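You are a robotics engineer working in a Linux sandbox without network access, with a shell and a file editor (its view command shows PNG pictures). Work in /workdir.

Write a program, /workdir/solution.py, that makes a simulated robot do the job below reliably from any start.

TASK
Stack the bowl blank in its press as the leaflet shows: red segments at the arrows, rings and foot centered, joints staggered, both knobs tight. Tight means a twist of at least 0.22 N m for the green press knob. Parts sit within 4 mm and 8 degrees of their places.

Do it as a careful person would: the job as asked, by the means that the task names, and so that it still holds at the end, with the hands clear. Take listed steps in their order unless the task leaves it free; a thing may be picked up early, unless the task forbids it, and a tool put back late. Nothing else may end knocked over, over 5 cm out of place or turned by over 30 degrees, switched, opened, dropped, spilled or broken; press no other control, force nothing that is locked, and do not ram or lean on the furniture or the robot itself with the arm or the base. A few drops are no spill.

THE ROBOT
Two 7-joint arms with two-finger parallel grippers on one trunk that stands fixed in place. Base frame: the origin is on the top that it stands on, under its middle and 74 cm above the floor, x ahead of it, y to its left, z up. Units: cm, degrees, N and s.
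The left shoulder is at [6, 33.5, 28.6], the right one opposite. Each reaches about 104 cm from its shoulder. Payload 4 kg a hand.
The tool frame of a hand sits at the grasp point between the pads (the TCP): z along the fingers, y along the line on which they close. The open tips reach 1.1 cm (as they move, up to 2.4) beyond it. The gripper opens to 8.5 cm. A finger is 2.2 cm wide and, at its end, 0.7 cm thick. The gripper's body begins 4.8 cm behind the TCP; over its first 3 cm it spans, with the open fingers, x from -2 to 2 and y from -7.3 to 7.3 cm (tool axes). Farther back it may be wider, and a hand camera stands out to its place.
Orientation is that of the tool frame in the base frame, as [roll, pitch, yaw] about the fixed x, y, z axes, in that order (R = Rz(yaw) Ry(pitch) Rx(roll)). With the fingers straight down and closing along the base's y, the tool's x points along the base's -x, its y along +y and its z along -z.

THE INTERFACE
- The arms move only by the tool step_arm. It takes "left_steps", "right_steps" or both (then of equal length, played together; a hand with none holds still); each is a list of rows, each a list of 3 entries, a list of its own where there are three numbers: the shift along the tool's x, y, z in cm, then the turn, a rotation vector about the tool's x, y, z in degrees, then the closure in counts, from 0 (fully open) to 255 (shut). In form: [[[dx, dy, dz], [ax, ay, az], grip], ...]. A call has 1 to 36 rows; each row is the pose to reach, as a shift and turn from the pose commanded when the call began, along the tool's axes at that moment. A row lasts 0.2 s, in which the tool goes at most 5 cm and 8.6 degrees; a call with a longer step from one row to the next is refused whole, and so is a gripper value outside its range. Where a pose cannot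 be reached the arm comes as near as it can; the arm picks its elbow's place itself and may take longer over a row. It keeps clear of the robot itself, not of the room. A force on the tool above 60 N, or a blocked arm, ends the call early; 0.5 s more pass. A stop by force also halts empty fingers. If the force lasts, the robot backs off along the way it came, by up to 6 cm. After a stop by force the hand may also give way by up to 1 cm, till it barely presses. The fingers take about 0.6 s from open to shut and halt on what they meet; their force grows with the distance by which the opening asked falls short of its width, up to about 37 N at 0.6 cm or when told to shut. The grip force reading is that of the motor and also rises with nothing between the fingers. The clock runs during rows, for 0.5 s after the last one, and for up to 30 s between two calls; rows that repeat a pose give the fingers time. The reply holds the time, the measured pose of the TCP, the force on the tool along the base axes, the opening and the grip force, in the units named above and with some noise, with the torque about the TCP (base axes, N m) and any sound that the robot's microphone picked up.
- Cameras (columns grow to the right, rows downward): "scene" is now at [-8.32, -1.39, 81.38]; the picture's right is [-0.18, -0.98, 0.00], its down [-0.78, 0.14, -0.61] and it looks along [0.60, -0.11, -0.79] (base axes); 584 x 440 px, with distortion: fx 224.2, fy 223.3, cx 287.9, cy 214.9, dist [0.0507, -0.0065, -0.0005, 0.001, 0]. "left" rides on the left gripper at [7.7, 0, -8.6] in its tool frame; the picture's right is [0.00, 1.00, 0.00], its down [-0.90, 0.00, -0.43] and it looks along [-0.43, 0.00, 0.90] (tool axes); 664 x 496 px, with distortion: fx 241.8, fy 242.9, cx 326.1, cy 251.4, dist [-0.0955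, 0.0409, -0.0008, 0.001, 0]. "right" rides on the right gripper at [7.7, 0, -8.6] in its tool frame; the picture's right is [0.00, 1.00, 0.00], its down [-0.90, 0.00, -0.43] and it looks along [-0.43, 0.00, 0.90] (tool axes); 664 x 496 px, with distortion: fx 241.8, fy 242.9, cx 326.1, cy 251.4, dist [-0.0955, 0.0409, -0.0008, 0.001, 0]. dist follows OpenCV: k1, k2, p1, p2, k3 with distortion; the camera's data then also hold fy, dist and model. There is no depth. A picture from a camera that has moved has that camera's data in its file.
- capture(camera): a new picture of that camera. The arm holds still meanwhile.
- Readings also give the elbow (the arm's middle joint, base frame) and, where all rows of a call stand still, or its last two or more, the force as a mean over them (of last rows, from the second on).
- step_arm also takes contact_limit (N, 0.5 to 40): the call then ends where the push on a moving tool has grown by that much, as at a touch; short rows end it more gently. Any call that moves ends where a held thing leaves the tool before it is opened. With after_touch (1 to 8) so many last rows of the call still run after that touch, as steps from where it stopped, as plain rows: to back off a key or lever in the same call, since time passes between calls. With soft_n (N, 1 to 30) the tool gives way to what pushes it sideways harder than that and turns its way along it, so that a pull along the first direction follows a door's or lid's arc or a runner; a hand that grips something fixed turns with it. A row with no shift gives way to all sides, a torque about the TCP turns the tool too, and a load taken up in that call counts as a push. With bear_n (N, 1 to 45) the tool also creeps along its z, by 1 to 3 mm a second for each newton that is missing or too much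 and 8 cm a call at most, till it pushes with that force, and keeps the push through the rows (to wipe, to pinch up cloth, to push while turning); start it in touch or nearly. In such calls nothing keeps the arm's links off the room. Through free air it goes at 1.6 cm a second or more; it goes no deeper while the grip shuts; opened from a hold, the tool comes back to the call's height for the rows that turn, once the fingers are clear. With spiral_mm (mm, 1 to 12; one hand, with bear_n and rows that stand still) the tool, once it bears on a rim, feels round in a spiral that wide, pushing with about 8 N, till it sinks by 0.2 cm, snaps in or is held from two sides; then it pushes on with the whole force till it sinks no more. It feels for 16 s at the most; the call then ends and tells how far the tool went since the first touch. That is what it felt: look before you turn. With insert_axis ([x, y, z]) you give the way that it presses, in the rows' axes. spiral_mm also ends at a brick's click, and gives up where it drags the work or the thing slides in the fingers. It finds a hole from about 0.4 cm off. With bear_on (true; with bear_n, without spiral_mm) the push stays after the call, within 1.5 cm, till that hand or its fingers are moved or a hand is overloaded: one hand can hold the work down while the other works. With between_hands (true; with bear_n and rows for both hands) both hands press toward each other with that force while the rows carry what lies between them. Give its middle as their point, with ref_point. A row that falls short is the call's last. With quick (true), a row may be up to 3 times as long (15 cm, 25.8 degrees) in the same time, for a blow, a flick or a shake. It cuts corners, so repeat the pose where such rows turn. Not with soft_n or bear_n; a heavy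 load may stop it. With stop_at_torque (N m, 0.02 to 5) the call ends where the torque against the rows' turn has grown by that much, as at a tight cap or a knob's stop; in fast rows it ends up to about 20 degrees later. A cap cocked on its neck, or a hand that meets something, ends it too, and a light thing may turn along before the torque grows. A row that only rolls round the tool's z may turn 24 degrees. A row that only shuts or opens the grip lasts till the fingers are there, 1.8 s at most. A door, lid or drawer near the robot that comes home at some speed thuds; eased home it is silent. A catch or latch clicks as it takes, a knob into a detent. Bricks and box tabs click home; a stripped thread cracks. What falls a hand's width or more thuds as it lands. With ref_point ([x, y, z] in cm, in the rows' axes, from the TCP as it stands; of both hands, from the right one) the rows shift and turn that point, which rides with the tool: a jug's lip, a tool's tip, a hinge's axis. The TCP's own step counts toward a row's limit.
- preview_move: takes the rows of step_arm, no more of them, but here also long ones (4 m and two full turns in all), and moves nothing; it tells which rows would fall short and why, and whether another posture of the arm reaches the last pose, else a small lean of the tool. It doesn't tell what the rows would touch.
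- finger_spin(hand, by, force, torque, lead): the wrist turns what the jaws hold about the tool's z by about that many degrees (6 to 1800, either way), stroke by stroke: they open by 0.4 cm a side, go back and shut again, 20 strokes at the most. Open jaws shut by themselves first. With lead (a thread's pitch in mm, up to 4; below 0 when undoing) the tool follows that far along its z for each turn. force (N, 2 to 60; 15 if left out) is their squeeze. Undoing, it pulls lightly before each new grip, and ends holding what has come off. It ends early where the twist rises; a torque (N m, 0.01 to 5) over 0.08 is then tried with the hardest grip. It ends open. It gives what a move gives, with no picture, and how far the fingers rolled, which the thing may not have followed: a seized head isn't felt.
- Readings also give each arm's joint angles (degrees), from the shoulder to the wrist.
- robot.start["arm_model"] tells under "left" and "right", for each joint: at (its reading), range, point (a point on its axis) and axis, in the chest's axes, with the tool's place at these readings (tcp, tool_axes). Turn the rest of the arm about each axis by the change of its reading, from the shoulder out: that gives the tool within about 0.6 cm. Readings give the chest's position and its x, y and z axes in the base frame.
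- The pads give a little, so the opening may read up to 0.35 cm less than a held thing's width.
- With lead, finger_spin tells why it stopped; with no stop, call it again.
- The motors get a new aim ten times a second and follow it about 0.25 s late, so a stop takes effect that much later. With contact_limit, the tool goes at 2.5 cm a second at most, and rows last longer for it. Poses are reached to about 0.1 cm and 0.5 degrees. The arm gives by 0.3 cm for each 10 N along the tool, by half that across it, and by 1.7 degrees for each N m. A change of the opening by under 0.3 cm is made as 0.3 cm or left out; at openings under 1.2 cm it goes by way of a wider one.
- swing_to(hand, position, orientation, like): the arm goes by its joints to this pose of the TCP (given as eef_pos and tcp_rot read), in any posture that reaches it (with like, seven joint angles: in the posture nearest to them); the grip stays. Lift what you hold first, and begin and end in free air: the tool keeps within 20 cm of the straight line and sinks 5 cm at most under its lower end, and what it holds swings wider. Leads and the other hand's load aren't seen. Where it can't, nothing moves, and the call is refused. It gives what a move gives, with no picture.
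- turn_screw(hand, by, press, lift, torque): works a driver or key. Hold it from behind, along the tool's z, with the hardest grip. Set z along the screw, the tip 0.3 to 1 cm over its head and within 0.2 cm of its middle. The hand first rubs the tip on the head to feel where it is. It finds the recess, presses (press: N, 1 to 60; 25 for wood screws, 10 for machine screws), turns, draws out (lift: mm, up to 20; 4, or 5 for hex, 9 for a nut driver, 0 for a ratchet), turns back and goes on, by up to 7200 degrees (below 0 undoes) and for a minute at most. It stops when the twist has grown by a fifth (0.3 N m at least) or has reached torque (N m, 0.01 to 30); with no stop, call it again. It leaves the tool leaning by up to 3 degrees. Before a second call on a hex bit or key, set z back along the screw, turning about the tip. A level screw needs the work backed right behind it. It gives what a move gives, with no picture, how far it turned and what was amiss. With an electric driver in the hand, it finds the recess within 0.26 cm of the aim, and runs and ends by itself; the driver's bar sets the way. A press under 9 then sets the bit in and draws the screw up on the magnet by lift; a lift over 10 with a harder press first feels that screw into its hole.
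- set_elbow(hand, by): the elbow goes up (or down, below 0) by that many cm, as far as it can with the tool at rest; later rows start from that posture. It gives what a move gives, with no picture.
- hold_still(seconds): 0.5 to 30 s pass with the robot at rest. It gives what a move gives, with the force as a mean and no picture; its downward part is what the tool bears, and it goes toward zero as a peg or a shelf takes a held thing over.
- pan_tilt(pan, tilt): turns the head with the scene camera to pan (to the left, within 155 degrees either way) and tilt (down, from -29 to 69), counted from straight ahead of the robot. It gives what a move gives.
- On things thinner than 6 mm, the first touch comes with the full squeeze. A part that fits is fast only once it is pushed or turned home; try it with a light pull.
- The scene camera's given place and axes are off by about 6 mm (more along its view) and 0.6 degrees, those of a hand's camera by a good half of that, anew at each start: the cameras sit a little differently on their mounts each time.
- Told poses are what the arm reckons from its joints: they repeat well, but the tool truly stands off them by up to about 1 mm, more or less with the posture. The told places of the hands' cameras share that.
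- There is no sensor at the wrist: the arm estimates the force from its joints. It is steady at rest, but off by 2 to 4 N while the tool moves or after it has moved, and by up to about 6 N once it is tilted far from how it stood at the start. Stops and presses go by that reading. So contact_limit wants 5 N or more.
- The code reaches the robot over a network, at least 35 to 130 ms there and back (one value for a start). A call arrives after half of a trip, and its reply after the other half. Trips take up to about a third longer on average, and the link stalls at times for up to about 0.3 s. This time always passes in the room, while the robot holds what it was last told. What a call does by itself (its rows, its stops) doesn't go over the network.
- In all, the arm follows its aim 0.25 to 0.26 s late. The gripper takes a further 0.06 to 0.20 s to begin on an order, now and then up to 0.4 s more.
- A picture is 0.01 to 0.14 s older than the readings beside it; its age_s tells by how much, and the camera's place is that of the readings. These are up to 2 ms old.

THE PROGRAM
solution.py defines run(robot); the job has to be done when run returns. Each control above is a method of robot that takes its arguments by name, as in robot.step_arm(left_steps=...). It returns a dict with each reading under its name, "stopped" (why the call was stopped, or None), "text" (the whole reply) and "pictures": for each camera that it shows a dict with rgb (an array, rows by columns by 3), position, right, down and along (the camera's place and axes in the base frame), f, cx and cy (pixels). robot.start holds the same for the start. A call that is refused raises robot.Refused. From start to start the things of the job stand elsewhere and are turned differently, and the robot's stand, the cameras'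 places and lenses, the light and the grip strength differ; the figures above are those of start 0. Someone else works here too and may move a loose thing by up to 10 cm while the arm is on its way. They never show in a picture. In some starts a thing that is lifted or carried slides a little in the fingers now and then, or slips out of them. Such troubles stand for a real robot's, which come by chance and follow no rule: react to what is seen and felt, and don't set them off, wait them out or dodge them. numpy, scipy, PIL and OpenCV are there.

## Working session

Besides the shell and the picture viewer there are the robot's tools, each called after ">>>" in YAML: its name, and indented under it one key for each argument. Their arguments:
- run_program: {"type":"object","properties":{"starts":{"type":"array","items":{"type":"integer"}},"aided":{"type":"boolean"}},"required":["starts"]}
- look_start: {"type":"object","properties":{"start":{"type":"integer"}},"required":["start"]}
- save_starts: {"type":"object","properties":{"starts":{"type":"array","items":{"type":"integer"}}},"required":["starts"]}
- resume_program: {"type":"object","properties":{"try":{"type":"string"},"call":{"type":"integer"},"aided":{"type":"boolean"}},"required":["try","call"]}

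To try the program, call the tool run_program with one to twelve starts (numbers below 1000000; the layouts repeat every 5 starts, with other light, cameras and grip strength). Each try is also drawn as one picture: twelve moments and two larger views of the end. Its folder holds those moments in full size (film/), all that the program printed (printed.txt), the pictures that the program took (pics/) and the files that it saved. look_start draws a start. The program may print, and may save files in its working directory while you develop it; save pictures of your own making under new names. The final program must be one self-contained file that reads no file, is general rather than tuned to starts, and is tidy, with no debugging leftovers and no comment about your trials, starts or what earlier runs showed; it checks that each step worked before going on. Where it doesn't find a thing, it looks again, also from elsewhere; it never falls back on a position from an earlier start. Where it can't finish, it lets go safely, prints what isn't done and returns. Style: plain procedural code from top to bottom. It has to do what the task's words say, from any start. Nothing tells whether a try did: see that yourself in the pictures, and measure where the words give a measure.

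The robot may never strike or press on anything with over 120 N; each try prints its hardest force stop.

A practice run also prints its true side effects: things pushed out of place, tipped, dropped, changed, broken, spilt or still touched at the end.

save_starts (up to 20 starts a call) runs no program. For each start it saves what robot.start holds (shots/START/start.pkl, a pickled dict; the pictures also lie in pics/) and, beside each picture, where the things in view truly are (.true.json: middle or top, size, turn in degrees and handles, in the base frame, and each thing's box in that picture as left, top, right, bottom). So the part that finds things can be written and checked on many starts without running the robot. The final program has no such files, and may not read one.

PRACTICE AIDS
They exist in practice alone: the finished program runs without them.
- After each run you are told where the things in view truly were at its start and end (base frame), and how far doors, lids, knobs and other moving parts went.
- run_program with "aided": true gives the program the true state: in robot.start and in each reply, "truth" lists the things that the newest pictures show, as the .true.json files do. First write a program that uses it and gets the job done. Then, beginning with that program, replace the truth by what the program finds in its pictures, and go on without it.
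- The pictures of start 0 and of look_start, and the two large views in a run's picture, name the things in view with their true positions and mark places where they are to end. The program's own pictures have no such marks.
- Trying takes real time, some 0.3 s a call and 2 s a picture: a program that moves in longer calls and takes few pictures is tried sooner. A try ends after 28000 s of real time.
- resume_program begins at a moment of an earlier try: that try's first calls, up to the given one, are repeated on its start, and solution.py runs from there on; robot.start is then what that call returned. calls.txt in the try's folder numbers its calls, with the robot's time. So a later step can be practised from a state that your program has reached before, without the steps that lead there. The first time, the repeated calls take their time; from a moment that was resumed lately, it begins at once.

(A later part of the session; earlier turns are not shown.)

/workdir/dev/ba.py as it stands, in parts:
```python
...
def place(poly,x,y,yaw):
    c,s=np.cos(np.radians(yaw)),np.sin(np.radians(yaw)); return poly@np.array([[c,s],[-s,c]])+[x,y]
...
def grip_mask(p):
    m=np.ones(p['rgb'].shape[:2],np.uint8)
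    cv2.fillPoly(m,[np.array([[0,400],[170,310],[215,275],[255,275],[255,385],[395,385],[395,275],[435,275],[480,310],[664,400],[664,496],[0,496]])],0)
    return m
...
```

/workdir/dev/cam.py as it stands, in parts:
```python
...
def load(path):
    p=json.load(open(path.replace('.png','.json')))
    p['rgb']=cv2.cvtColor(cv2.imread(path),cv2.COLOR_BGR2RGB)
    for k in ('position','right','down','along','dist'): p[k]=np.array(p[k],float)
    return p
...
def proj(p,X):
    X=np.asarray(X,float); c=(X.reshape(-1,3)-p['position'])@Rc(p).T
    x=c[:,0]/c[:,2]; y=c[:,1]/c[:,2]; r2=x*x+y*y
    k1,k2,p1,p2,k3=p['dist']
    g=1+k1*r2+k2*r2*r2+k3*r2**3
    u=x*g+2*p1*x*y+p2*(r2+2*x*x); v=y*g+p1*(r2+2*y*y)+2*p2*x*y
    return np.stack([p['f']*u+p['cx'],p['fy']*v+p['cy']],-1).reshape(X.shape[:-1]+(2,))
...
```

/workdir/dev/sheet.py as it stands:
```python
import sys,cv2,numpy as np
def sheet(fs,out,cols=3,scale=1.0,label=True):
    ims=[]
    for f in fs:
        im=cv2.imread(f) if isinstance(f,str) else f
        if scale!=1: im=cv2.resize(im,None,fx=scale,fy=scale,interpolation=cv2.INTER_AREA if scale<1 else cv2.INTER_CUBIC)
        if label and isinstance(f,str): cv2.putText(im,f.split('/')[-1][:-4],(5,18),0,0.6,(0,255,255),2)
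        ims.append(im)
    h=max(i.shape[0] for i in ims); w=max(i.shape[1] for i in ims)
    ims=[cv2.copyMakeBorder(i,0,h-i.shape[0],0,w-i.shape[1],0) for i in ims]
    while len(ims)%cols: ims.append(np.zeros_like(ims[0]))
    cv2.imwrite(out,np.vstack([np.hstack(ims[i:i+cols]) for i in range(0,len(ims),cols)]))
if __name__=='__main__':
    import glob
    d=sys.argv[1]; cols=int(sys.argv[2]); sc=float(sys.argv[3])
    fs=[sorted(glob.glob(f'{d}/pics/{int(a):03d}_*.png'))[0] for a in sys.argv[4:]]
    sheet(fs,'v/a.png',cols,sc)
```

>>> run_program:
  starts: [0]

```text
start 0: the program ran to its end; ended at 73 s after 79 calls; force stops 0; side effects: none; picture: runs/006_start0/film.png
truly, at the start (base frame, cm): bowl press middle [41.1, 3.7, 7.1], turned 48.0 degrees; red segment middle [23.1, -25.6, 2.0], turned 135.0 degrees; pale segment middle [23.0, -35.0, 2.0], turned -42.0 degrees; dark segment middle [18.4, -20.9, 2.0], turned 139.0 degrees; pale segment middle [37.2, -20.8, 2.0], turned 138.0 degrees; red segment middle [27.9, -11.5, 2.0], turned 136.0 degrees; pale segment middle [27.8, -20.9, 2.0], turned -47.0 degrees; dark segment middle [27.7, -30.3, 2.0], turned 131.0 degrees; pale segment middle [13.6, -25.7, 2.0], turned -49.0 degrees; red segment middle [32.5, -25.5, 2.0], turned -47.0 degrees; pale segment middle [23.1, -16.2, 2.0], turned -44.0 degrees; dark segment middle [32.5, -16.1, 2.0], turned 138.0 degrees; pale segment middle [18.3, -30.3, 2.0], turned -41.0 degrees; large glued ring middle [67.0, 13.2, 1.8], turned 42.0 degrees; small glued ring middle [56.3, 25.3, 1.8], turned 52.0 degrees; bowl foot middle [20.2, -6.7, 2.3], turned 45.0 degrees
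truly, at the end (base frame, cm): bowl press middle [41.1, 3.7, 7.1], turned 48.0 degrees; red segment middle [23.1, -25.6, 2.0], turned 135.0 degrees; pale segment middle [23.0, -35.0, 2.0], turned -42.0 degrees; dark segment middle [18.4, -20.9, 2.0], turned 139.0 degrees; pale segment middle [37.2, -20.8, 2.0], turned 138.0 degrees; red segment middle [27.9, -11.5, 2.0], turned 136.0 degrees; pale segment middle [27.8, -20.9, 2.0], turned -47.0 degrees; dark segment middle [27.7, -30.3, 2.0], turned 131.0 degrees; pale segment middle [13.6, -25.7, 2.0], turned -49.0 degrees; red segment middle [32.5, -25.5, 2.0], turned -47.0 degrees; pale segment middle [23.1, -16.2, 2.0], turned -44.0 degrees; dark segment middle [32.5, -16.1, 2.0], turned 138.0 degrees; pale segment middle [18.3, -30.3, 2.0], turned -41.0 degrees; large glued ring middle [67.0, 13.2, 1.8], turned 42.0 degrees; small glued ring middle [56.3, 25.3, 1.8], turned 52.0 degrees; bowl foot middle [20.2, -6.7, 2.3], turned 45.0 degrees
27.8] F [-0.1, -0.5, 0.2] w 8.53
    >> right joints allow a turn about the tool's z of: [280.0, -240.0]
r [41.   3.7 22. ] err [ 0.03 -0.04  0.01] [ 0.04 -0.12 -0.05]  t 59.8 j [27.2, 17.2, -16.4, 113.4, -11.6, 21.7, 28.0] F [0.5, -0.6, 0.3] w 8.53
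    >> right joints allow a turn about the tool's z of: [250.0, -220.0]
r [ 32. -22.  20.] err [0.01 0.   0.04] [ 0.06  0.08 -0.3 ]  t 62.5 j [-41.0, 35.2, -62.8, 110.6, 5.1, 67.4, 116.0] F [0.3, 0.8, -0.5] w 8.53
    >> right joints allow a turn about the tool's z of: [330.0, -140.0]
r [ 28. -22.  12.] err [0.05 0.04 0.05] [ 0.09  0.25 -0.  ]  t 64.7 j [-15.4, 50.3, -63.2, 111.7, 30.3, 75.6, 135.1] F [0.5, 1.5, 0.3] w 8.53
    >> right joints allow a turn about the tool's z of: [360.0, -80.0]
r [ 23.1 -25.6   7. ] err [-0.03 -0.03  0.04] [-0.21  0.21 -0.2 ]  t 66.0 j [-7.6, 53.9, -62.0, 125.9, 43.5, 69.2, 137.3] F [1.1, 0.9, -0.8] w 8.53
    >> right joints allow a turn about the tool's z of: [360.0, -80.0]
r [ 18.4 -20.9   7. ] err [-0.05  0.05 -0.03] [-0.32 -0.04  0.15]  t 67.1 j [3.7, 54.2, -62.9, 127.2, 40.1, 64.8, 127.5] F [-0.7, -0.3, 0.0] w 8.53
    >> right joints allow a turn about the tool's z of: [360.0, -90.0]
r [ 13.6 -25.7   7. ] err [ 0.05 -0.09  0.01] [-0.06 -0.06  0.05]  t 68.1 j [1.6, 51.3, -63.8, 139.6, 41.9, 56.3, 121.6] F [0.2, 1.1, 0.2] w 8.53
    >> right joints allow a turn about the tool's z of: [360.0, -110.0]
r [ 18.3 -30.3   7. ] err [ 0.06 -0.01  0.02] [ 0.1   0.39 -0.1 ]  t 69.2 j [-12.4, 51.2, -63.0, 137.6, 45.9, 62.7, 133.6] F [0.1, 1.2, -0.3] w 8.53
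    >> right joints allow a turn about the tool's z of: [360.0, -90.0]
r [ 23. -35.   7.] err [ 0.06 -0.06  0.07] [ 0.04  0.32 -0.15]  t 70.2 j [-24.1, 51.3, -61.6, 133.3, 50.1, 68.7, 145.9] F [0.1, 1.6, 0.4] w 8.53
    >> right joints allow a turn about the tool's z of: [360.0, -60.0]
r [ 27.7 -30.3   7. ] err [ 0.01  0.02 -0.01] [-0.15  0.27  0.05]  t 71.2 j [-16.8, 54.2, -60.7, 122.3, 47.3, 73.8, 147.5] F [-0.4, 0.2, -1.0] w 8.53
    >> right joints allow a turn about the tool's z of: [360.0, -60.0]
r [ 32.5 -25.5   7. ] err [ 0.05 -0.05  0.01] [-0.22  0.34  0.05]  t 72.3 j [-10.3, 57.4, -59.6, 110.2, 45.6, 79.6, 150.2] F [-1.2, 0.6, -0.7] w 8.53
    >> right joints allow a turn about the tool's z of: [360.0, -50.0]
r [ 37.2 -20.8   7. ] err [ 0.04 -0.01 -0.03] [-0.16  0.4  -0.  ]  t 73.3 j [-3.9, 60.9, -58.2, 97.3, 44.9, 85.4, 153.4] F [0.2, 0.4, 0.3] w 8.53
    >> right joints allow a turn about the tool's z of: [360.0, -40.0]
```

```bash
cd /workdir; cut -c1-190 runs/006_start0/printed.txt
```

```text
l [60. 30. 30.] err [ 0.01 -0.07 -0.01] [-0. -0.  0.]  t 2.8 j [-11.8, 36.0, -30.6, 61.8, 17.4, 86.2, 145.2] F [-2.3, 0.0, -2.7] w 8.53
    >> left joints allow a turn about the tool's z of: [40.0, -360.0]
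r [ 45. -10.  25.] err [-0.02  0.06 -0.02] [ 0.1   0.02 -0.3 ]  t 5.5 j [17.7, 23.8, -18.6, 88.6, 7.9, 68.9, 62.1] F [-0.5, -0.7, 0.3] w 8.53
    >> right joints allow a turn about the tool's z of: [300.0, -160.0]
r [41.   3.7 20. ] err [0.06 0.   0.02] [-0.3  -0.13 -0.15]  t 7.5 j [27.4, 19.3, -16.7, 114.9, -10.1, 18.2, 26.8] F [0.4, -2.3, 2.5] w 8.53
    >> right joints allow a turn about the tool's z of: [250.0, -220.0]
r [41.   3.7 20. ] err [ 0.02  0.   -0.01] [-0.3  -0.13  0.05]  t 8.3 j [27.2, 19.4, -17.0, 115.0, -10.2, 18.1, 27.1] F [0.2, -2.1, 2.4] w 8.53
    >> right joints allow a turn about the tool's z of: [250.0, -220.0]
r [41.   3.7 20. ] err [ 0.03  0.   -0.01] [-0.3  -0.13  0.05]  t 10.1 j [27.2, 19.4, -17.0, 115.0, -10.1, 18.1, 27.1] F [0.3, -2.1, 2.3] w 8.53
    >> right joints allow a turn about the tool's z of: [250.0, -220.0]
r [41.04  3.7  20.  ] err [-0.01  0.   -0.01] [-0.3  -0.13  0.05]  t 10.9 j [27.2, 19.4, -17.0, 115.0, -10.1, 18.1, 27.1] F [0.2, -2.1, 2.4] w 8.53
    >> right joints allow a turn about the tool's z of: [250.0, -220.0]
r [41.08  3.7  20.  ] err [ 0.06  0.07 -0.02] [-0.3  -0.13  0.05]  t 11.6 j [27.3, 19.5, -16.9, 114.7, -10.1, 18.2, 27.1] F [-0.3, -1.4, 2.4] w 8.53
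    >> right joints allow a turn about the tool's z of: [250.0, -220.0]
r [41.12  3.7  20.  ] err [ 0.02  0.07 -0.02] [-0.3  -0.13  0.05]  t 12.4 j [27.3, 19.5, -16.9, 114.8, -10.1, 18.2, 27.1] F [-0.4, -1.5, 2.3] w 8.53
    >> right joints allow a turn about the tool's z of: [250.0, -220.0]
r [41.16  3.7  20.  ] err [0.06 0.03 0.01] [-0.3  -0.13  0.05]  t 13.2 j [27.1, 19.6, -16.9, 114.7, -10.1, 18.3, 27.2] F [0.0, -1.2, 2.4] w 8.53
    >> right joints allow a turn about the tool's z of: [250.0, -220.0]
r [41.12  3.7  20.  ] err [ 0.    0.08 -0.04] [-0.3  -0.13  0.05]  t 13.9 j [27.3, 19.5, -16.9, 114.8, -10.1, 18.2, 27.0] F [-0.3, -1.3, 2.3] w 8.53
    >> right joints allow a turn about the tool's z of: [250.0, -220.0]
r [41.08  3.7  20.  ] err [ 0.04  0.08 -0.03] [-0.3  -0.13  0.05]  t 14.7 j [27.3, 19.5, -16.9, 114.8, -10.1, 18.2, 27.1] F [-0.4, -1.2, 2.3] w 8.53
    >> right joints allow a turn about the tool's z of: [250.0, -220.0]
r [41.04  3.7  20.  ] err [ 0.08  0.08 -0.03] [-0.3  -0.13  0.05]  t 15.5 j [27.3, 19.5, -16.9, 114.8, -10.1, 18.2, 27.1] F [-0.3, -1.3, 2.3] w 8.53
    >> right joints allow a turn about the tool's z of: [250.0, -220.0]
r [41.   3.7 20. ] err [ 0.02 -0.01 -0.04] [-0.3  -0.13  0.05]  t 16.2 j [27.2, 19.4, -17.0, 115.0, -10.1, 18.1, 27.1] F [0.3, -0.8, 2.4] w 8.53
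    >> right joints allow a turn about the tool's z of: [250.0, -220.0]
r [40.96  3.7  20.  ] err [ 0.05 -0.01 -0.04] [-0.3  -0.13  0.05]  t 17.0 j [27.2, 19.4, -17.0, 115.0, -10.1, 18.1, 27.1] F [0.2, -0.9, 2.4] w 8.53
    >> right joints allow a turn about the tool's z of: [250.0, -220.0]
r [40.92  3.7  20.  ] err [ 0.09 -0.02 -0.05] [-0.3  -0.13  0.05]  t 17.8 j [27.2, 19.4, -17.0, 115.0, -10.1, 18.1, 27.1] F [0.3, -0.9, 2.4] w 8.53
    >> right joints allow a turn about the tool's z of: [250.0, -220.0]
r [41.   3.7 20. ] err [ 0.01 -0.01 -0.05] [-0.3  -0.13  0.05]  t 18.6 j [27.2, 19.4, -17.0, 115.0, -10.1, 18.1, 27.1] F [0.2, -0.9, 2.4] w 8.53
    >> right joints allow a turn about the tool's z of: [250.0, -220.0]
r [41.    3.74 20.  ] err [ 0.02  0.04 -0.04] [-0.3  -0.13  0.05]  t 19.3 j [27.4, 19.5, -16.8, 114.9, -10.0, 18.1, 26.9] F [0.4, -0.9, 1.7] w 8.53
    >> right joints allow a turn about the tool's z of: [250.0, -220.0]
r [41.    3.78 20.  ] err [ 0.02 -0.   -0.05] [-0.3  -0.13  0.05]  t 20.1 j [27.4, 19.5, -16.9, 114.9, -10.1, 18.1, 26.9] F [0.4, -0.7, 1.9] w 8.53
    >> right joints allow a turn about the tool's z of: [250.0, -220.0]
r [41.    3.82 20.  ] err [ 0.02 -0.04 -0.04] [-0.3  -0.13  0.05]  t 20.9 j [27.4, 19.5, -16.9, 114.9, -10.1, 18.1, 26.9] F [0.5, -0.8, 1.8] w 8.53
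    >> right joints allow a turn about the tool's z of: [250.0, -220.0]
r [41.    3.86 20.  ] err [ 0.04  0.04 -0.05] [-0.3  -0.13  0.05]  t 21.6 j [27.6, 19.6, -16.7, 114.8, -10.0, 18.1, 26.7] F [-0.1, -0.9, 1.1] w 8.53
    >> right joints allow a turn about the tool's z of: [250.0, -220.0]
r [41.    3.82 20.  ] err [ 0.04  0.08 -0.05] [-0.3  -0.13  0.05]  t 22.4 j [27.6, 19.5, -16.7, 114.8, -10.0, 18.1, 26.8] F [0.0, -1.0, 1.1] w 8.53
    >> right joints allow a turn about the tool's z of: [250.0, -220.0]
r [41.    3.78 20.  ] err [ 0.01 -0.01 -0.04] [-0.3  -0.13  0.05]  t 23.1 j [27.4, 19.5, -16.9, 114.9, -10.1, 18.1, 26.9] F [-0.3, -1.1, 0.7] w 8.53
    >> right joints allow a turn about the tool's z of: [250.0, -220.0]
r [41.    3.74 20.  ] err [ 0.01  0.03 -0.04] [-0.3  -0.13  0.05]  t 23.9 j [27.4, 19.5, -16.9, 114.9, -10.0, 18.1, 26.9] F [-0.3, -1.1, 0.6] w 8.53
    >> right joints allow a turn about the tool's z of: [250.0, -220.0]
r [41.   3.7 20. ] err [-0.01 -0.01 -0.06] [-0.3  -0.13  0.05]  t 24.7 j [27.2, 19.4, -17.0, 115.0, -10.1, 18.0, 27.1] F [-0.2, -0.6, 1.1] w 8.53
    >> right joints allow a turn about the tool's z of: [250.0, -220.0]
r [41.    3.66 20.  ] err [-0.01  0.02 -0.05] [-0.3  -0.13  0.05]  t 25.4 j [27.2, 19.4, -17.0, 115.0, -10.1, 18.1, 27.1] F [-0.1, -0.4, 1.1] w 8.53
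    >> right joints allow a turn about the tool's z of: [250.0, -220.0]
r [41.    3.62 20.  ] err [-0.01  0.06 -0.05] [-0.3  -0.13  0.05]  t 26.2 j [27.2, 19.4, -17.0, 115.0, -10.1, 18.1, 27.1] F [-0.1, -0.6, 1.1] w 8.53
    >> right joints allow a turn about the tool's z of: [250.0, -220.0]
r [41.   3.7 20. ] err [-0.01 -0.02 -0.05] [-0.3  -0.13  0.05]  t 27.0 j [27.2, 19.4, -17.0, 115.0, -10.1, 18.1, 27.1] F [0.0, -0.5, 1.1] w 8.53
    >> right joints allow a turn about the tool's z of: [250.0, -220.0]
r [41.    3.7  20.04] err [-0.01 -0.02  0.  ] [-0.3  -0.13  0.05]  t 27.8 j [27.2, 19.3, -17.0, 114.9, -10.1, 18.3, 27.0] F [0.1, -0.2, 0.7] w 8.53
    >> right joints allow a turn about the tool's z of: [250.0, -220.0]
r [41.    3.7  20.08] err [-0.01 -0.02 -0.05] [-0.3  -0.13  0.05]  t 28.5 j [27.2, 19.3, -17.0, 114.9, -10.1, 18.2, 27.0] F [0.2, -0.2, 0.8] w 8.53
    >> right joints allow a turn about the tool's z of: [250.0, -220.0]
r [41.    3.7  20.12] err [-0.01 -0.02 -0.09] [-0.3  -0.13  0.05]  t 29.3 j [27.2, 19.3, -17.0, 114.9, -10.1, 18.2, 27.0] F [0.3, -0.1, 0.9] w 8.53
    >> right joints allow a turn about the tool's z of: [250.0, -220.0]
r [41.    3.7  20.16] err [ 0.01 -0.02  0.  ] [-0.3  -0.13  0.05]  t 30.1 j [27.2, 19.2, -17.0, 114.9, -10.1, 18.4, 27.0] F [0.1, -0.1, 0.5] w 8.53
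    >> right joints allow a turn about the tool's z of: [250.0, -220.0]
r [41.    3.7  20.12] err [ 0.01 -0.02  0.03] [-0.3  -0.13  0.05]  t 30.8 j [27.2, 19.2, -17.0, 114.9, -10.1, 18.4, 27.0] F [0.1, -0.2, 0.5] w 8.53
    >> right joints allow a turn about the tool's z of: [250.0, -220.0]
r [41.    3.7  20.08] err [ 0.01 -0.02 -0.07] [-0.3  -0.13  0.05]  t 31.6 j [27.2, 19.3, -17.0, 115.0, -10.1, 18.2, 27.0] F [0.1, 0.0, 0.8] w 8.53
    >> right joints allow a turn about the tool's z of: [250.0, -220.0]
r [41.    3.7  20.04] err [ 0.01 -0.03 -0.02] [-0.3  -0.13  0.05]  t 32.4 j [27.2, 19.3, -17.0, 115.0, -10.1, 18.2, 27.0] F [0.1, 0.1, 0.9] w 8.53
    >> right joints allow a turn about the tool's z of: [250.0, -220.0]
r [41.   3.7 20. ] err [ 0.01 -0.03  0.02] [-0.3  -0.13  0.05]  t 33.1 j [27.2, 19.3, -17.0, 115.0, -10.1, 18.2, 27.0] F [0.1, 0.1, 0.9] w 8.53
    >> right joints allow a turn about the tool's z of: [250.0, -220.0]
r [41.    3.7  19.96] err [-0.01 -0.01 -0.04] [-0.3  -0.13  0.05]  t 33.9 j [27.2, 19.4, -17.0, 115.1, -10.1, 18.0, 27.1] F [-0.7, 0.2, 1.5] w 8.53
    >> right joints allow a turn about the tool's z of: [250.0, -220.0]
r [41.    3.7  19.92] err [-0.01 -0.02  0.01] [-0.3  -0.13  0.05]  t 34.7 j [27.2, 19.4, -17.0, 115.1, -10.1, 18.0, 27.1] F [-0.6, 0.2, 1.5] w 8.53
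    >> right joints allow a turn about the tool's z of: [250.0, -220.0]
r [41.   3.7 20. ] err [-0.01 -0.03  0.04] [-0.3  -0.13  0.05]  t 35.4 j [27.2, 19.3, -17.0, 115.0, -10.1, 18.2, 27.0] F [-0.8, -0.3, 1.4] w 8.53
    >> right joints allow a turn about the tool's z of: [250.0, -220.0]
r [41.   3.7 20. ] err [-0.01 -0.03  0.03] [-0.3  -0.13 -0.15]  t 36.2 j [27.2, 19.3, -17.0, 115.0, -10.1, 18.2, 27.0] F [-0.7, -0.4, 1.3] w 8.53
    >> right joints allow a turn about the tool's z of: [250.0, -220.0]
r [41.   3.7 20. ] err [ 0.   -0.04  0.02] [-0.3  -0.13  0.05]  t 37.0 j [26.5, 19.4, -17.6, 114.9, -10.3, 18.4, 27.8] F [-1.1, -0.5, 1.3] w 8.53
    >> right joints allow a turn about the tool's z of: [250.0, -220.0]
r [41.   3.7 20. ] err [ 0.   -0.03  0.02] [-0.3  -0.13 -0.05]  t 37.7 j [26.5, 19.4, -17.6, 114.9, -10.3, 18.3, 27.8] F [-1.1, -0.5, 1.4] w 8.53
    >> right joints allow a turn about the tool's z of: [250.0, -220.0]
r [41.   3.7 20. ] err [ 0.   -0.03  0.03] [-0.3  -0.13 -0.25]  t 38.5 j [26.5, 19.4, -17.6, 114.9, -10.3, 18.3, 27.8] F [-1.0, -0.6, 1.3] w 8.53
    >> right joints allow a turn about the tool's z of: [250.0, -220.0]
r [41.   3.7 20. ] err [ 0.   -0.03  0.02] [-0.3  -0.13  0.15]  t 39.3 j [26.5, 19.4, -17.6, 114.9, -10.3, 18.3, 27.8] F [-1.1, -0.5, 1.3] w 8.53
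    >> right joints allow a turn about the tool's z of: [250.0, -220.0]
r [41.   3.7 20. ] err [ 0.01 -0.02  0.02] [-0.3  -0.13  0.05]  t 40.0 j [27.2, 19.3, -17.0, 115.0, -10.1, 18.2, 27.1] F [-0.8, -1.0, 1.4] w 8.53
    >> right joints allow a turn about the tool's z of: [250.0, -220.0]
r [41.   3.7 20. ] err [ 0.03 -0.03  0.  ] [-0.3  -0.12 -0.15]  t 40.8 j [27.8, 19.2, -16.4, 115.1, -9.9, 18.0, 26.2] F [-1.5, -1.0, 1.5] w 8.53
    >> right joints allow a turn about the tool's z of: [250.0, -220.0]
r [41.   3.7 20. ] err [ 0.   -0.02  0.02] [-0.3  -0.13  0.05]  t 41.6 j [27.2, 19.3, -17.0, 115.0, -10.1, 18.2, 27.1] F [-1.4, -1.0, 1.5] w 8.53
    >> right joints allow a turn about the tool's z of: [250.0, -220.0]
r [41.   3.7 18. ] err [ 0.02 -0.09 -0.04] [ 0.04 -0.12 -0.15]  t 42.3 j [26.3, 21.7, -18.1, 116.9, -10.4, 13.9, 28.0] F [-0.1, -1.3, 2.1] w 8.53
    >> right joints allow a turn about the tool's z of: [260.0, -220.0]
r [41.   3.7 17. ] err [ 0.05 -0.02 -0.03] [ 0.09 -0.05 -0.  ]  t 43.1 j [26.0, 23.0, -18.5, 117.6, -10.4, 12.0, 28.3] F [0.5, -1.3, 2.0] w 8.53
    >> right joints allow a turn about the tool's z of: [260.0, -220.0]
r [41.   3.7 16. ] err [ 0.04 -0.02 -0.03] [ 0.09 -0.05  0.1 ]  t 43.9 j [26.0, 24.3, -18.6, 118.3, -10.3, 10.1, 28.6] F [-0.5, -0.7, 0.7] w 8.53
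    >> right joints allow a turn about the tool's z of: [260.0, -230.0]
r [41.   3.7 15.5] err [ 0.03  0.02 -0.01] [ 0.09 -0.05  0.1 ]  t 44.6 j [26.1, 24.9, -18.6, 118.7, -10.2, 9.0, 28.6] F [0.5, -0.4, 0.6] w 8.53
    >> right joints allow a turn about the tool's z of: [260.0, -230.0]
r [41.   3.7 15. ] err [ 0.04 -0.01  0.  ] [ 0.09 -0.05  0.1 ]  t 45.4 j [26.0, 25.5, -18.7, 118.9, -10.2, 8.2, 28.7] F [0.3, -0.7, 0.1] w 8.53
    >> right joints allow a turn about the tool's z of: [260.0, -230.0]
r [41.   3.7 14.5] err [0.   0.02 0.04] [ 0.09 -0.05 -0.  ]  t 46.2 j [26.2, 26.1, -18.7, 119.3, -10.1, 7.2, 28.7] F [-0.5, -0.8, 0.8] w 8.53
    >> right joints allow a turn about the tool's z of: [260.0, -230.0]
r [41.   3.7 14. ] err [ 0.04 -0.01 -0.03] [ 0.09 -0.05  0.1 ]  t 47.0 j [26.1, 26.9, -18.8, 119.6, -10.0, 6.2, 28.9] F [-1.4, -0.1, 1.2] w 8.53
    >> right joints allow a turn about the tool's z of: [270.0, -230.0]
r [41.   3.7 13. ] err [ 0.04 -0.04  0.01] [ 0.09 -0.05  0.1 ]  t 47.7 j [26.0, 28.2, -19.0, 120.2, -9.8, 4.3, 29.1] F [-0.9, -0.6, 2.8] w 8.53
    >> right joints allow a turn about the tool's z of: [270.0, -230.0]
r [41.   3.7 12. ] err [-0.01  0.01 -0.02] [ 0.09 -0.05 -0.  ]  t 48.5 j [26.2, 29.7, -19.0, 120.8, -9.7, 2.3, 29.1] F [-0.3, -1.1, 0.9] w 8.53
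    >> right joints allow a turn about the tool's z of: [270.0, -230.0]
r [41.   3.7 20. ] err [ 0.05 -0.03  0.06] [ 0.04 -0.12 -0.05]  t 49.6 j [25.9, 19.4, -18.3, 115.1, -9.9, 17.9, 27.0] F [1.1, 0.4, 1.4] w 8.53
    >> right joints allow a turn about the tool's z of: [250.0, -220.0]
r [41.   3.7 12. ] err [ 0.03 -0.01 -0.05] [ 0.09 -0.05 -0.  ]  t 50.8 j [26.0, 29.7, -19.1, 120.7, -8.9, 2.3, 28.5] F [0.5, -0.9, 1.2] w 8.53
    >> right joints allow a turn about the tool's z of: [270.0, -230.0]
r [41.   3.7 20. ] err [ 0.02 -0.05  0.03] [ 0.04 -0.12 -0.05]  t 52.1 j [25.6, 19.5, -18.8, 115.2, -9.3, 17.8, 26.4] F [-0.4, -0.8, 2.0] w 8.53
    >> right joints allow a turn about the tool's z of: [250.0, -220.0]
r [41.   3.7 12. ] err [0.03 0.01 0.02] [ 0.09 -0.05  0.1 ]  t 55.8 j [26.0, 29.7, -19.1, 120.7, -8.2, 2.4, 27.7] F [-0.2, 1.0, 1.1] w 8.53
    >> right joints allow a turn about the tool's z of: [270.0, -230.0]
r [41.   3.7 11. ] err [ 0.04 -0.01 -0.04] [ 0.09 -0.05 -0.  ]  t 58.4 j [26.1, 31.1, -19.1, 121.2, -8.0, 0.5, 27.8] F [-0.1, -0.5, 0.2] w 8.53
    >> right joints allow a turn about the tool's z of: [280.0, -240.0]
r [41.   3.7 22. ] err [ 0.03 -0.04  0.01] [ 0.04 -0.12 -0.05]  t 59.8 j [27.2, 17.2, -16.4, 113.4, -11.6, 21.7, 28.0] F [0.5, -0.6, 0.3] w 8.53
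    >> right joints allow a turn about the tool's z of: [250.0, -220.0]
r [ 32. -22.  20.] err [0.01 0.   0.04] [ 0.06  0.08 -0.3 ]  t 62.5 j [-41.0, 35.2, -62.8, 110.6, 5.1, 67.4, 116.0] F [0.3, 0.8, -0.5] w 8.53
    >> right joints allow a turn about the tool's z of: [330.0, -140.0]
r [ 28. -22.  12.] err [0.05 0.04 0.05] [ 0.09  0.25 -0.  ]  t 64.7 j [-15.4, 50.3, -63.2, 111.7, 30.3, 75.6, 135.1] F [0.5, 1.5, 0.3] w 8.53
    >> right joints allow a turn about the tool's z of: [360.0, -80.0]
r [ 23.1 -25.6   7. ] err [-0.03 -0.03  0.04] [-0.21  0.21 -0.2 ]  t 66.0 j [-7.6, 53.9, -62.0, 125.9, 43.5, 69.2, 137.3] F [1.1, 0.9, -0.8] w 8.53
    >> right joints allow a turn about the tool's z of: [360.0, -80.0]
r [ 18.4 -20.9   7. ] err [-0.05  0.05 -0.03] [-0.32 -0.04  0.15]  t 67.1 j [3.7, 54.2, -62.9, 127.2, 40.1, 64.8, 127.5] F [-0.7, -0.3, 0.0] w 8.53
    >> right joints allow a turn about the tool's z of: [360.0, -90.0]
r [ 13.6 -25.7   7. ] err [ 0.05 -0.09  0.01] [-0.06 -0.06  0.05]  t 68.1 j [1.6, 51.3, -63.8, 139.6, 41.9, 56.3, 121.6] F [0.2, 1.1, 0.2] w 8.53
    >> right joints allow a turn about the tool's z of: [360.0, -110.0]
r [ 18.3 -30.3   7. ] err [ 0.06 -0.01  0.02] [ 0.1   0.39 -0.1 ]  t 69.2 j [-12.4, 51.2, -63.0, 137.6, 45.9, 62.7, 133.6] F [0.1, 1.2, -0.3] w 8.53
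    >> right joints allow a turn about the tool's z of: [360.0, -90.0]
r [ 23. -35.   7.] err [ 0.06 -0.06  0.07] [ 0.04  0.32 -0.15]  t 70.2 j [-24.1, 51.3, -61.6, 133.3, 50.1, 68.7, 145.9] F [0.1, 1.6, 0.4] w 8.53
    >> right joints allow a turn about the tool's z of: [360.0, -60.0]
r [ 27.7 -30.3   7. ] err [ 0.01  0.02 -0.01] [-0.15  0.27  0.05]  t 71.2 j [-16.8, 54.2, -60.7, 122.3, 47.3, 73.8, 147.5] F [-0.4, 0.2, -1.0] w 8.53
    >> right joints allow a turn about the tool's z of: [360.0, -60.0]
r [ 32.5 -25.5   7. ] err [ 0.05 -0.05  0.01] [-0.22  0.34  0.05]  t 72.3 j [-10.3, 57.4, -59.6, 110.2, 45.6, 79.6, 150.2] F [-1.2, 0.6, -0.7] w 8.53
    >> right joints allow a turn about the tool's z of: [360.0, -50.0]
r [ 37.2 -20.8   7. ] err [ 0.04 -0.01 -0.03] [-0.16  0.4  -0.  ]  t 73.3 j [-3.9, 60.9, -58.2, 97.3, 44.9, 85.4, 153.4] F [0.2, 0.4, 0.3] w 8.53
    >> right joints allow a turn about the tool's z of: [360.0, -40.0]
```

```bash
cd /workdir; cat > dev/colours.py <<'EOF'
from cam import *
import glob,collections
import matplotlib
EOF
cat > dev/colours.py <<'EOF'
from cam import *
import glob,collections
from ba import place,grip_mask
D=collections.defaultdict(list)
for d in sorted(glob.glob('shots/*'),key=lambda s:int(s.split('/')[1])):
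    T=json.load(open(d+'/pics/000_scene.true.json'))['things']
    pr=[t for t in T if t['name']=='bowl press'][0]
    for c in ('left','right','scene'):
        p=load(f'{d}/pics/000_{c}.png'); pts=collections.defaultdict(list)
        def loc(t,xy,z): return [list(q)+[z] for q in place(np.array(xy,float),*t['centre'][:2],t['yaw'])]
        for t in T:
            n=t['name']
            if 'segment' in n: pts[n.split()[0]]+=loc(t,[[0,0]],3.1); pts['mat']+=loc(t,[[3.3,3.3]],.9)
            elif 'large' in n: pts['large']+=loc(t,[[5.9,0],[0,5.9],[-5.9,0],[0,-5.9]],2.7)
            elif 'small' in n: pts['small']+=loc(t,[[4.5,0],[0,4.5],[-4.5,0],[0,-4.5]],2.7)
            elif 'foot' in n: pts['foot']+=loc(t,[[0,0]],3.7); pts['knob']+=loc(t,[[-9.6,1.4],[-9.6,-1.4],[-17.5,1.4],[-17.5,-1.4]],3.95)
        pts['board']=loc(pr,[[11,7],[-11,7],[11,-7],[-11,-7]],2.1); pts['disc']=loc(pr,[[0,0],[0,3]],2.7); pts['arrow']=loc(pr,[[0,-3.3],[2.85,1.65],[-2.85,1.65]],2.7); pts['table']=loc(pr,[[0,14],[8,14],[0,-13],[8,-13]],0)
        row={}
        for k,P in pts.items():
            P=np.array(P); uv=proj(p,P).round().astype(int); h,w=p['rgb'].shape[:2]
            ok=(uv[:,0]>2)&(uv[:,0]<w-2)&(uv[:,1]>2)&(uv[:,1]<h-2)&((P-p['position'])@p['along']>10)
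            uv=uv[ok]
            if c!='scene': uv=uv[grip_mask(p)[uv[:,1],uv[:,0]]>0]
            if len(uv):
                col=np.median(cv2.blur(p['rgb'],(3,3) if c!='scene' else (1,1))[uv[:,1],uv[:,0]],0); row[k]=col; D[k,c=='scene'].append(col)
for (k,s),v in sorted(D.items(),key=lambda a:a[0][::-1]):
    v=np.array(v)+4.; u=np.log(v[:,0]/v[:,1]); w=np.log(v[:,2]/v[:,1]); L=v[:,1]-4
    f=lambda a:np.round(np.percentile(a,[0,10,50,90,100]),2)
    print(f'{k:6s}',s,len(v),'r/g',f(u),'b/g',f(w),'G',f(L))
EOF
python3 dev/colours.py; python3 dev/sheet.py runs/006_start0 3 1 $(ls runs/006_start0/pics/*.png | tail -8 | head -6| sed 's/.*\///; s/_.*//')
```

```text
arrow  False 34 r/g [0.12 0.5  0.74 1.05 1.15] b/g [-0.41 -0.27 -0.12 -0.05 -0.04] G [ 49.   76.   94.5 129.1 158. ]
board  False 34 r/g [-0.03  0.01  0.04  0.06  0.14] b/g [-0.15 -0.11 -0.08 -0.05 -0.02] G [163.   194.05 222.5  247.85 255.  ]
dark   False 31 r/g [0.19 0.21 0.27 0.32 0.35] b/g [-0.3  -0.24 -0.2  -0.13 -0.11] G [ 62.5  87.  101.  120.  136. ]
disc   False 34 r/g [0.08 0.16 0.2  0.23 0.35] b/g [-0.45 -0.4  -0.35 -0.3  -0.22] G [114.   133.45 154.5  182.7  192.  ]
foot   False 3 r/g [0.28 0.29 0.31 0.41 0.43] b/g [-0.31 -0.29 -0.22 -0.21 -0.2 ] G [53.  56.6 71.  72.6 73. ]
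knob   False 3 r/g [-0.78 -0.74 -0.6  -0.51 -0.49] b/g [-0.55 -0.54 -0.5  -0.26 -0.2 ] G [ 96.   97.8 105.  137.8 146. ]
large  False 34 r/g [0.12 0.22 0.26 0.32 0.46] b/g [-0.42 -0.37 -0.3  -0.25 -0.14] G [111.5 139.3 165.  185.7 196. ]
mat    False 33 r/g [-0.27 -0.22 -0.18 -0.14 -0.07] b/g [0.01 0.02 0.08 0.13 0.16] G [ 86.  107.2 128.5 157.2 166. ]
pale   False 34 r/g [-0.04  0.    0.04  0.07  0.16] b/g [-0.17 -0.11 -0.08 -0.05 -0.02] G [161.  194.5 224.5 252.8 255. ]
red    False 30 r/g [0.46 0.5  0.61 0.71 0.74] b/g [-0.38 -0.34 -0.28 -0.22 -0.17] G [ 74.5   90.75 105.5  132.75 147.5 ]
small  False 21 r/g [0.05 0.06 0.09 0.1  0.21] b/g [-0.26 -0.16 -0.13 -0.11 -0.09] G [147.5 180.  211.5 225.  241.5]
table  False 34 r/g [-0.08 -0.06 -0.03  0.01  0.08] b/g [-0.13 -0.1  -0.06 -0.01  0.01] G [102.   129.6  155.25 186.85 206.  ]
arrow  True 17 r/g [0.16 0.18 0.32 0.58 0.6 ] b/g [-0.39 -0.37 -0.29 -0.11 -0.08] G [ 98.  108.  144.  178.8 184. ]
board  True 17 r/g [-0.01 -0.    0.02  0.06  0.08] b/g [-0.11 -0.1  -0.07 -0.02  0.  ] G [200.5 209.4 218.  254.4 255. ]
dark   True 17 r/g [-0.13  0.03  0.21  0.26  0.27] b/g [-0.18 -0.18 -0.13 -0.04  0.05] G [ 54.   85.8 104.  130.  147. ]
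disc   True 17 r/g [0.14 0.16 0.19 0.23 0.27] b/g [-0.4  -0.39 -0.35 -0.32 -0.25] G [116.  139.3 153.  185.1 202. ]
foot   True 17 r/g [0.15 0.17 0.21 0.26 0.41] b/g [-0.45 -0.18 -0.14 -0.09 -0.02] G [ 18.   75.8  93.  115.4 137. ]
knob   True 17 r/g [-0.52 -0.46 -0.38 -0.31 -0.19] b/g [-0.3  -0.3  -0.23 -0.1  -0.01] G [ 94.5 112.8 137.  178.7 192.5]
large  True 17 r/g [-0.1   0.13  0.24  0.33  0.4 ] b/g [-0.37 -0.35 -0.26 -0.1   0.03] G [ 73.5  91.3 141.5 176.2 192.5]
mat    True 17 r/g [-0.25 -0.21 -0.15 -0.1  -0.07] b/g [-0.02  0.02  0.08  0.12  0.14] G [ 86.   96.8 123.5 147.9 163. ]
pale   True 17 r/g [-0.1  -0.03  0.03  0.06  0.08] b/g [-0.12 -0.1  -0.08 -0.03  0.  ] G [ 63.  129.1 213.5 254.1 255. ]
red    True 17 r/g [0.02 0.32 0.51 0.58 0.6 ] b/g [-0.27 -0.26 -0.21 -0.04  0.06] G [ 49.   96.  110.  138.8 164. ]
small  True 17 r/g [0.01 0.02 0.07 0.13 0.14] b/g [-0.21 -0.2  -0.14 -0.09 -0.07] G [ 86.5 146.2 193.5 222.7 247. ]
table  True 17 r/g [-0.08 -0.06 -0.04  0.    0.04] b/g [-0.11 -0.1  -0.06 -0.02  0.  ] G [133.5 135.8 142.5 176.5 186. ]
```

View /workdir/v/a.png

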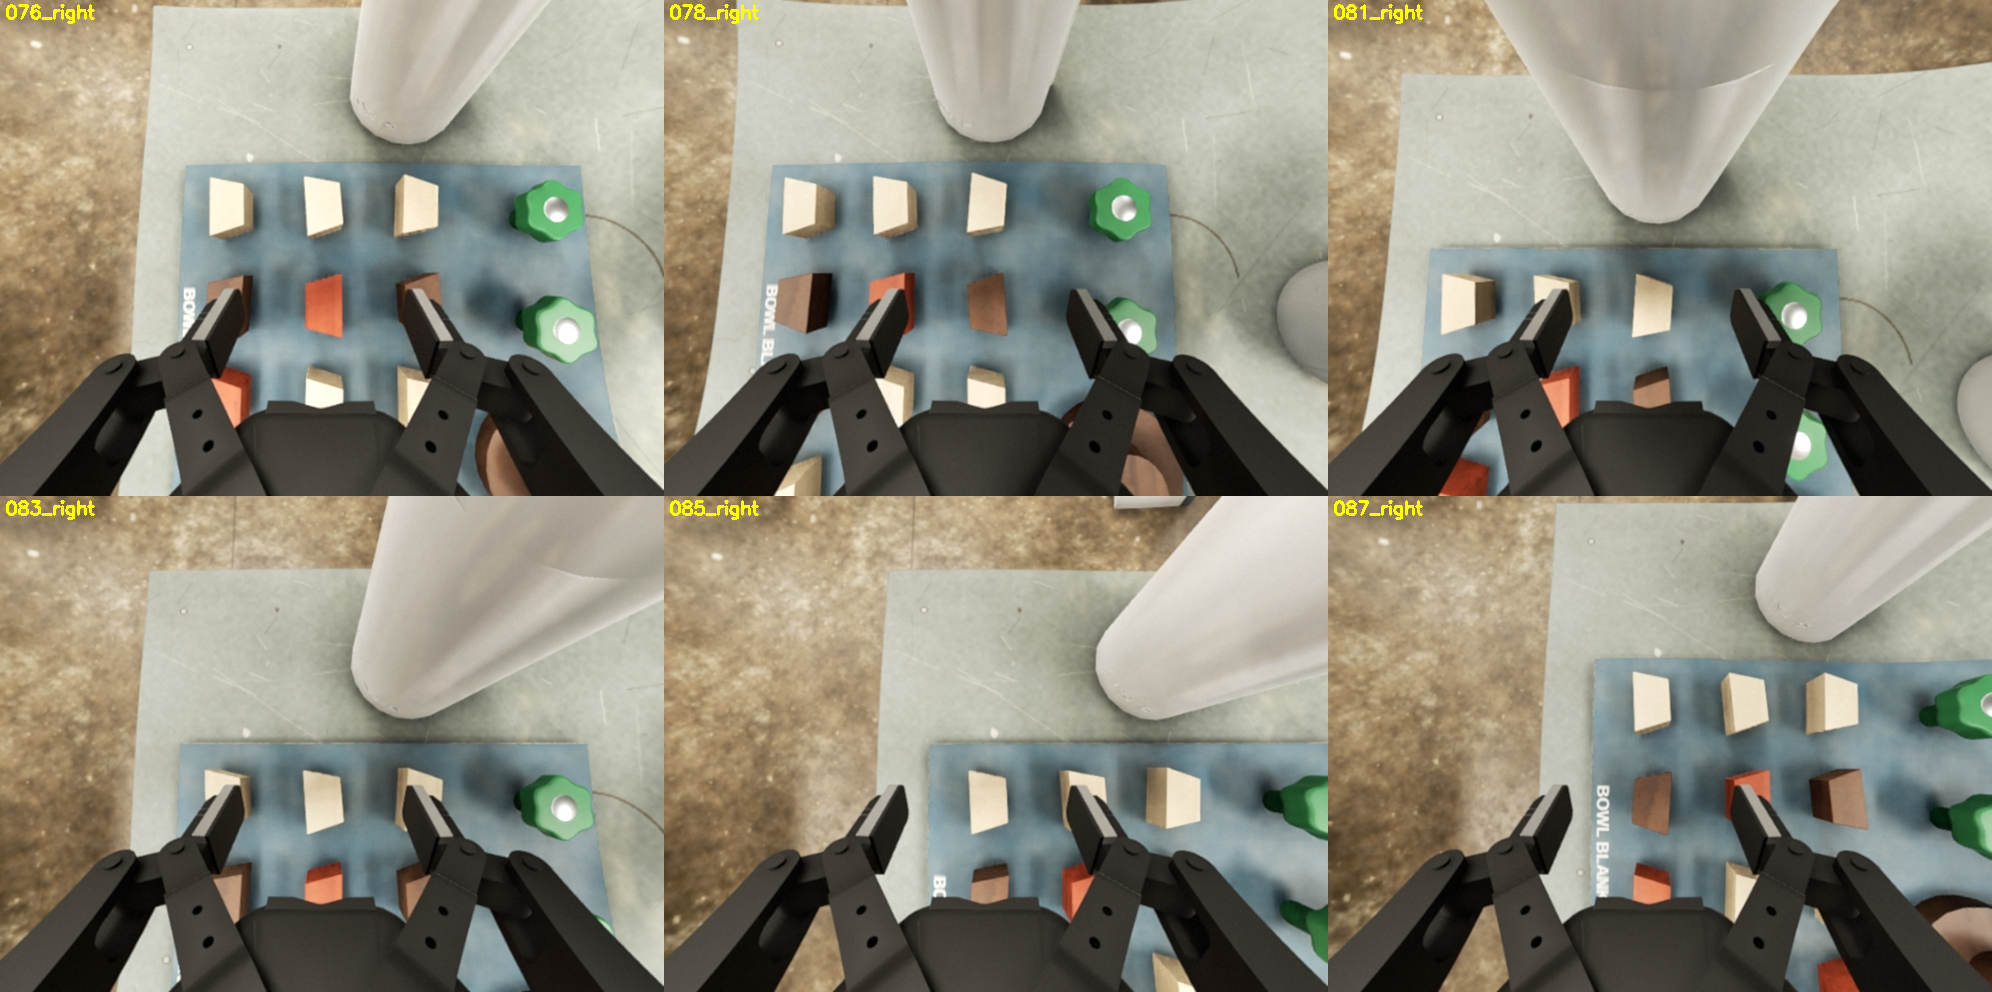

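```bash
cd /workdir; python3 -c "
import pickle,numpy as np
from scipy.spatial.transform import Rotation as Rot
np.set_printoptions(suppress=True,precision=3,linewidth=200)
for i in (0,1,2,3,4,6,7,8,9,10,11,12,13,14,17,18,19):
    s=pickle.load(open(f'shots/{i}/start.pkl','rb'))
    for h in ('left','right'):
        p=s['pictures'][h]; R=Rot.from_euler('xyz',s[h+'_tcp_rot'],degrees=True).as_matrix()
        print(i,h[0],(p['position']-s[h+'_eef_pos'])@R,p['along']@R,p['f'],p['fy'],p['cx'],p['cy'],p['dist'],p['rgb'].shape[:2], s['pictures']['scene']['dist'] if h=='left' else '')
"; python3 -c "
import sys; sys.path.insert(0,'dev')
from sheet import sheet
sheet([f'shots/{i}/pics/000_left.png' for i in (7,8,9,10,11,12,13,14,17,18,19,1)],'v/a.png',4,0.7)"
```

```text
0 l [ 7.68   0.045 -8.57 ] [-0.43   0.     0.903] 241.8 242.9 326.1 251.4 [-0.096  0.041 -0.001  0.001  0.   ] (496, 664) [ 0.051 -0.006 -0.001  0.001  0.   ]
0 r [ 7.67  0.06 -8.62] [-0.43  -0.001  0.903] 241.8 242.9 326.1 251.4 [-0.096  0.041 -0.001  0.001  0.   ] (496, 664) 
1 l [ 7.71  0.   -8.63] [-0.429  0.001  0.903] 241.8 242.9 326.1 251.4 [-0.096  0.041 -0.001  0.001  0.   ] (496, 664) [ 0.051 -0.006 -0.001  0.001  0.   ]
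1 r [ 7.69   0.027 -8.62 ] [-0.43   0.001  0.903] 241.8 242.9 326.1 251.4 [-0.096  0.041 -0.001  0.001  0.   ] (496, 664) 
2 l [ 7.61  -0.033 -8.59 ] [-0.431  0.     0.902] 241.8 242.9 326.1 251.4 [-0.096  0.041 -0.001  0.001  0.   ] (496, 664) [ 0.051 -0.006 -0.001  0.001  0.   ]
2 r [ 7.61  -0.047 -8.63 ] [-0.431  0.001  0.902] 241.8 242.9 326.1 251.4 [-0.096  0.041 -0.001  0.001  0.   ] (496, 664) 
3 l [ 7.75   0.016 -8.58 ] [-0.43   0.     0.903] 241.8 242.9 326.1 251.4 [-0.096  0.041 -0.001  0.001  0.   ] (496, 664) [ 0.051 -0.006 -0.001  0.001  0.   ]
3 r [ 7.735  0.02  -8.624] [-0.431  0.     0.903] 241.8 242.9 326.1 251.4 [-0.096  0.041 -0.001  0.001  0.   ] (496, 664) 
4 l [ 7.65   0.063 -8.59 ] [-0.431 -0.001  0.902] 241.8 242.9 326.1 251.4 [-0.096  0.041 -0.001  0.001  0.   ] (496, 664) [ 0.051 -0.006 -0.001  0.001  0.   ]
4 r [ 7.7   0.04 -8.61] [-0.431  0.     0.902] 241.8 242.9 326.1 251.4 [-0.096  0.041 -0.001  0.001  0.   ] (496, 664) 
6 l [ 7.635  0.058 -8.593] [-0.431  0.     0.902] 241.8 242.9 326.1 251.4 [-0.096  0.041 -0.001  0.001  0.   ] (496, 664) [ 0.051 -0.006 -0.001  0.001  0.   ]
6 r [ 7.635  0.03  -8.637] [-0.431  0.     0.902] 241.8 242.9 326.1 251.4 [-0.096  0.041 -0.001  0.001  0.   ] (496, 664) 
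7 l [ 7.62  -0.025 -8.56 ] [-0.43   0.001  0.903] 241.8 242.9 326.1 251.4 [-0.096  0.041 -0.001  0.001  0.   ] (496, 664) [ 0.051 -0.006 -0.001  0.001  0.   ]
7 r [ 7.64 -0.02 -8.6 ] [-0.43   0.     0.903] 241.8 242.9 326.1 251.4 [-0.096  0.041 -0.001  0.001  0.   ] (496, 664) 
8 l [ 7.75   0.009 -8.6  ] [-0.431  0.     0.903] 241.8 242.9 326.1 251.4 [-0.096  0.041 -0.001  0.001  0.   ] (496, 664) [ 0.051 -0.006 -0.001  0.001  0.   ]
8 r [ 7.73  0.   -8.6 ] [-0.432  0.001  0.902] 241.8 242.9 326.1 251.4 [-0.096  0.041 -0.001  0.001  0.   ] (496, 664) 
9 l [ 7.66   0.063 -8.56 ] [-0.431 -0.001  0.902] 241.8 242.9 326.1 251.4 [-0.096  0.041 -0.001  0.001  0.   ] (496, 664) [ 0.051 -0.006 -0.001  0.001  0.   ]
9 r [ 7.635  0.022 -8.613] [-0.43   0.     0.903] 241.8 242.9 326.1 251.4 [-0.096  0.041 -0.001  0.001  0.   ] (496, 664) 
10 l [ 7.62  0.05 -8.58] [-0.431 -0.001  0.902] 241.8 242.9 326.1 251.4 [-0.096  0.041 -0.001  0.001  0.   ] (496, 664) [ 0.051 -0.006 -0.001  0.001  0.   ]
10 r [ 7.605 -0.    -8.593] [-0.43  -0.     0.903] 241.8 242.9 326.1 251.4 [-0.096  0.041 -0.001  0.001  0.   ] (496, 664) 
11 l [ 7.83 -0.05 -8.53] [-0.43   0.001  0.903] 241.8 242.9 326.1 251.4 [-0.096  0.041 -0.001  0.001  0.   ] (496, 664) [ 0.051 -0.006 -0.001  0.001  0.   ]
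11 r [ 7.755 -0.049 -8.583] [-0.43   0.002  0.903] 241.8 242.9 326.1 251.4 [-0.096  0.041 -0.001  0.001  0.   ] (496, 664) 
12 l [ 7.73 -0.01 -8.56] [-0.43   0.001  0.903] 241.8 242.9 326.1 251.4 [-0.096  0.041 -0.001  0.001  0.   ] (496, 664) [ 0.051 -0.006 -0.001  0.001  0.   ]
12 r [ 7.73  0.02 -8.62] [-0.429  0.001  0.903] 241.8 242.9 326.1 251.4 [-0.096  0.041 -0.001  0.001  0.   ] (496, 664) 
13 l [ 7.655  0.025 -8.597] [-0.43   0.001  0.903] 241.8 242.9 326.1 251.4 [-0.096  0.041 -0.001  0.001  0.   ] (496, 664) [ 0.051 -0.006 -0.001  0.001  0.   ]
13 r [ 7.66  0.05 -8.63] [-0.429  0.001  0.903] 241.8 242.9 326.1 251.4 [-0.096  0.041 -0.001  0.001  0.   ] (496, 664) 
14 l [ 7.625 -0.007 -8.603] [-0.43   0.     0.903] 241.8 242.9 326.1 251.4 [-0.096  0.041 -0.001  0.001  0.   ] (496, 664) [ 0.051 -0.006 -0.001  0.001  0.   ]
14 r [ 7.66  -0.033 -8.61 ] [-0.431  0.     0.903] 241.8 242.9 326.1 251.4 [-0.096  0.041 -0.001  0.001  0.   ] (496, 664) 
17 l [ 7.62  0.06 -8.59] [-0.43   0.     0.903] 241.8 242.9 326.1 251.4 [-0.096  0.041 -0.001  0.001  0.   ] (496, 664) [ 0.051 -0.006 -0.001  0.001  0.   ]
17 r [ 7.63   0.057 -8.61 ] [-0.431  0.001  0.902] 241.8 242.9 326.1 251.4 [-0.096  0.041 -0.001  0.001  0.   ] (496, 664) 
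18 l [ 7.7    0.045 -8.59 ] [-0.431  0.001  0.902] 241.8 242.9 326.1 251.4 [-0.096  0.041 -0.001  0.001  0.   ] (496, 664) [ 0.051 -0.006 -0.001  0.001  0.   ]
18 r [ 7.7   0.06 -8.63] [-0.431  0.001  0.902] 241.8 242.9 326.1 251.4 [-0.096  0.041 -0.001  0.001  0.   ] (496, 664) 
19 l [ 7.66 -0.07 -8.61] [-0.431  0.001  0.902] 241.8 242.9 326.1 251.4 [-0.096  0.041 -0.001  0.001  0.   ] (496, 664) [ 0.051 -0.006 -0.001  0.001  0.   ]
19 r [ 7.685 -0.06  -8.663] [-0.431  0.001  0.902] 241.8 242.9 326.1 251.4 [-0.096  0.041 -0.001  0.001  0.   ] (496, 664) 
```

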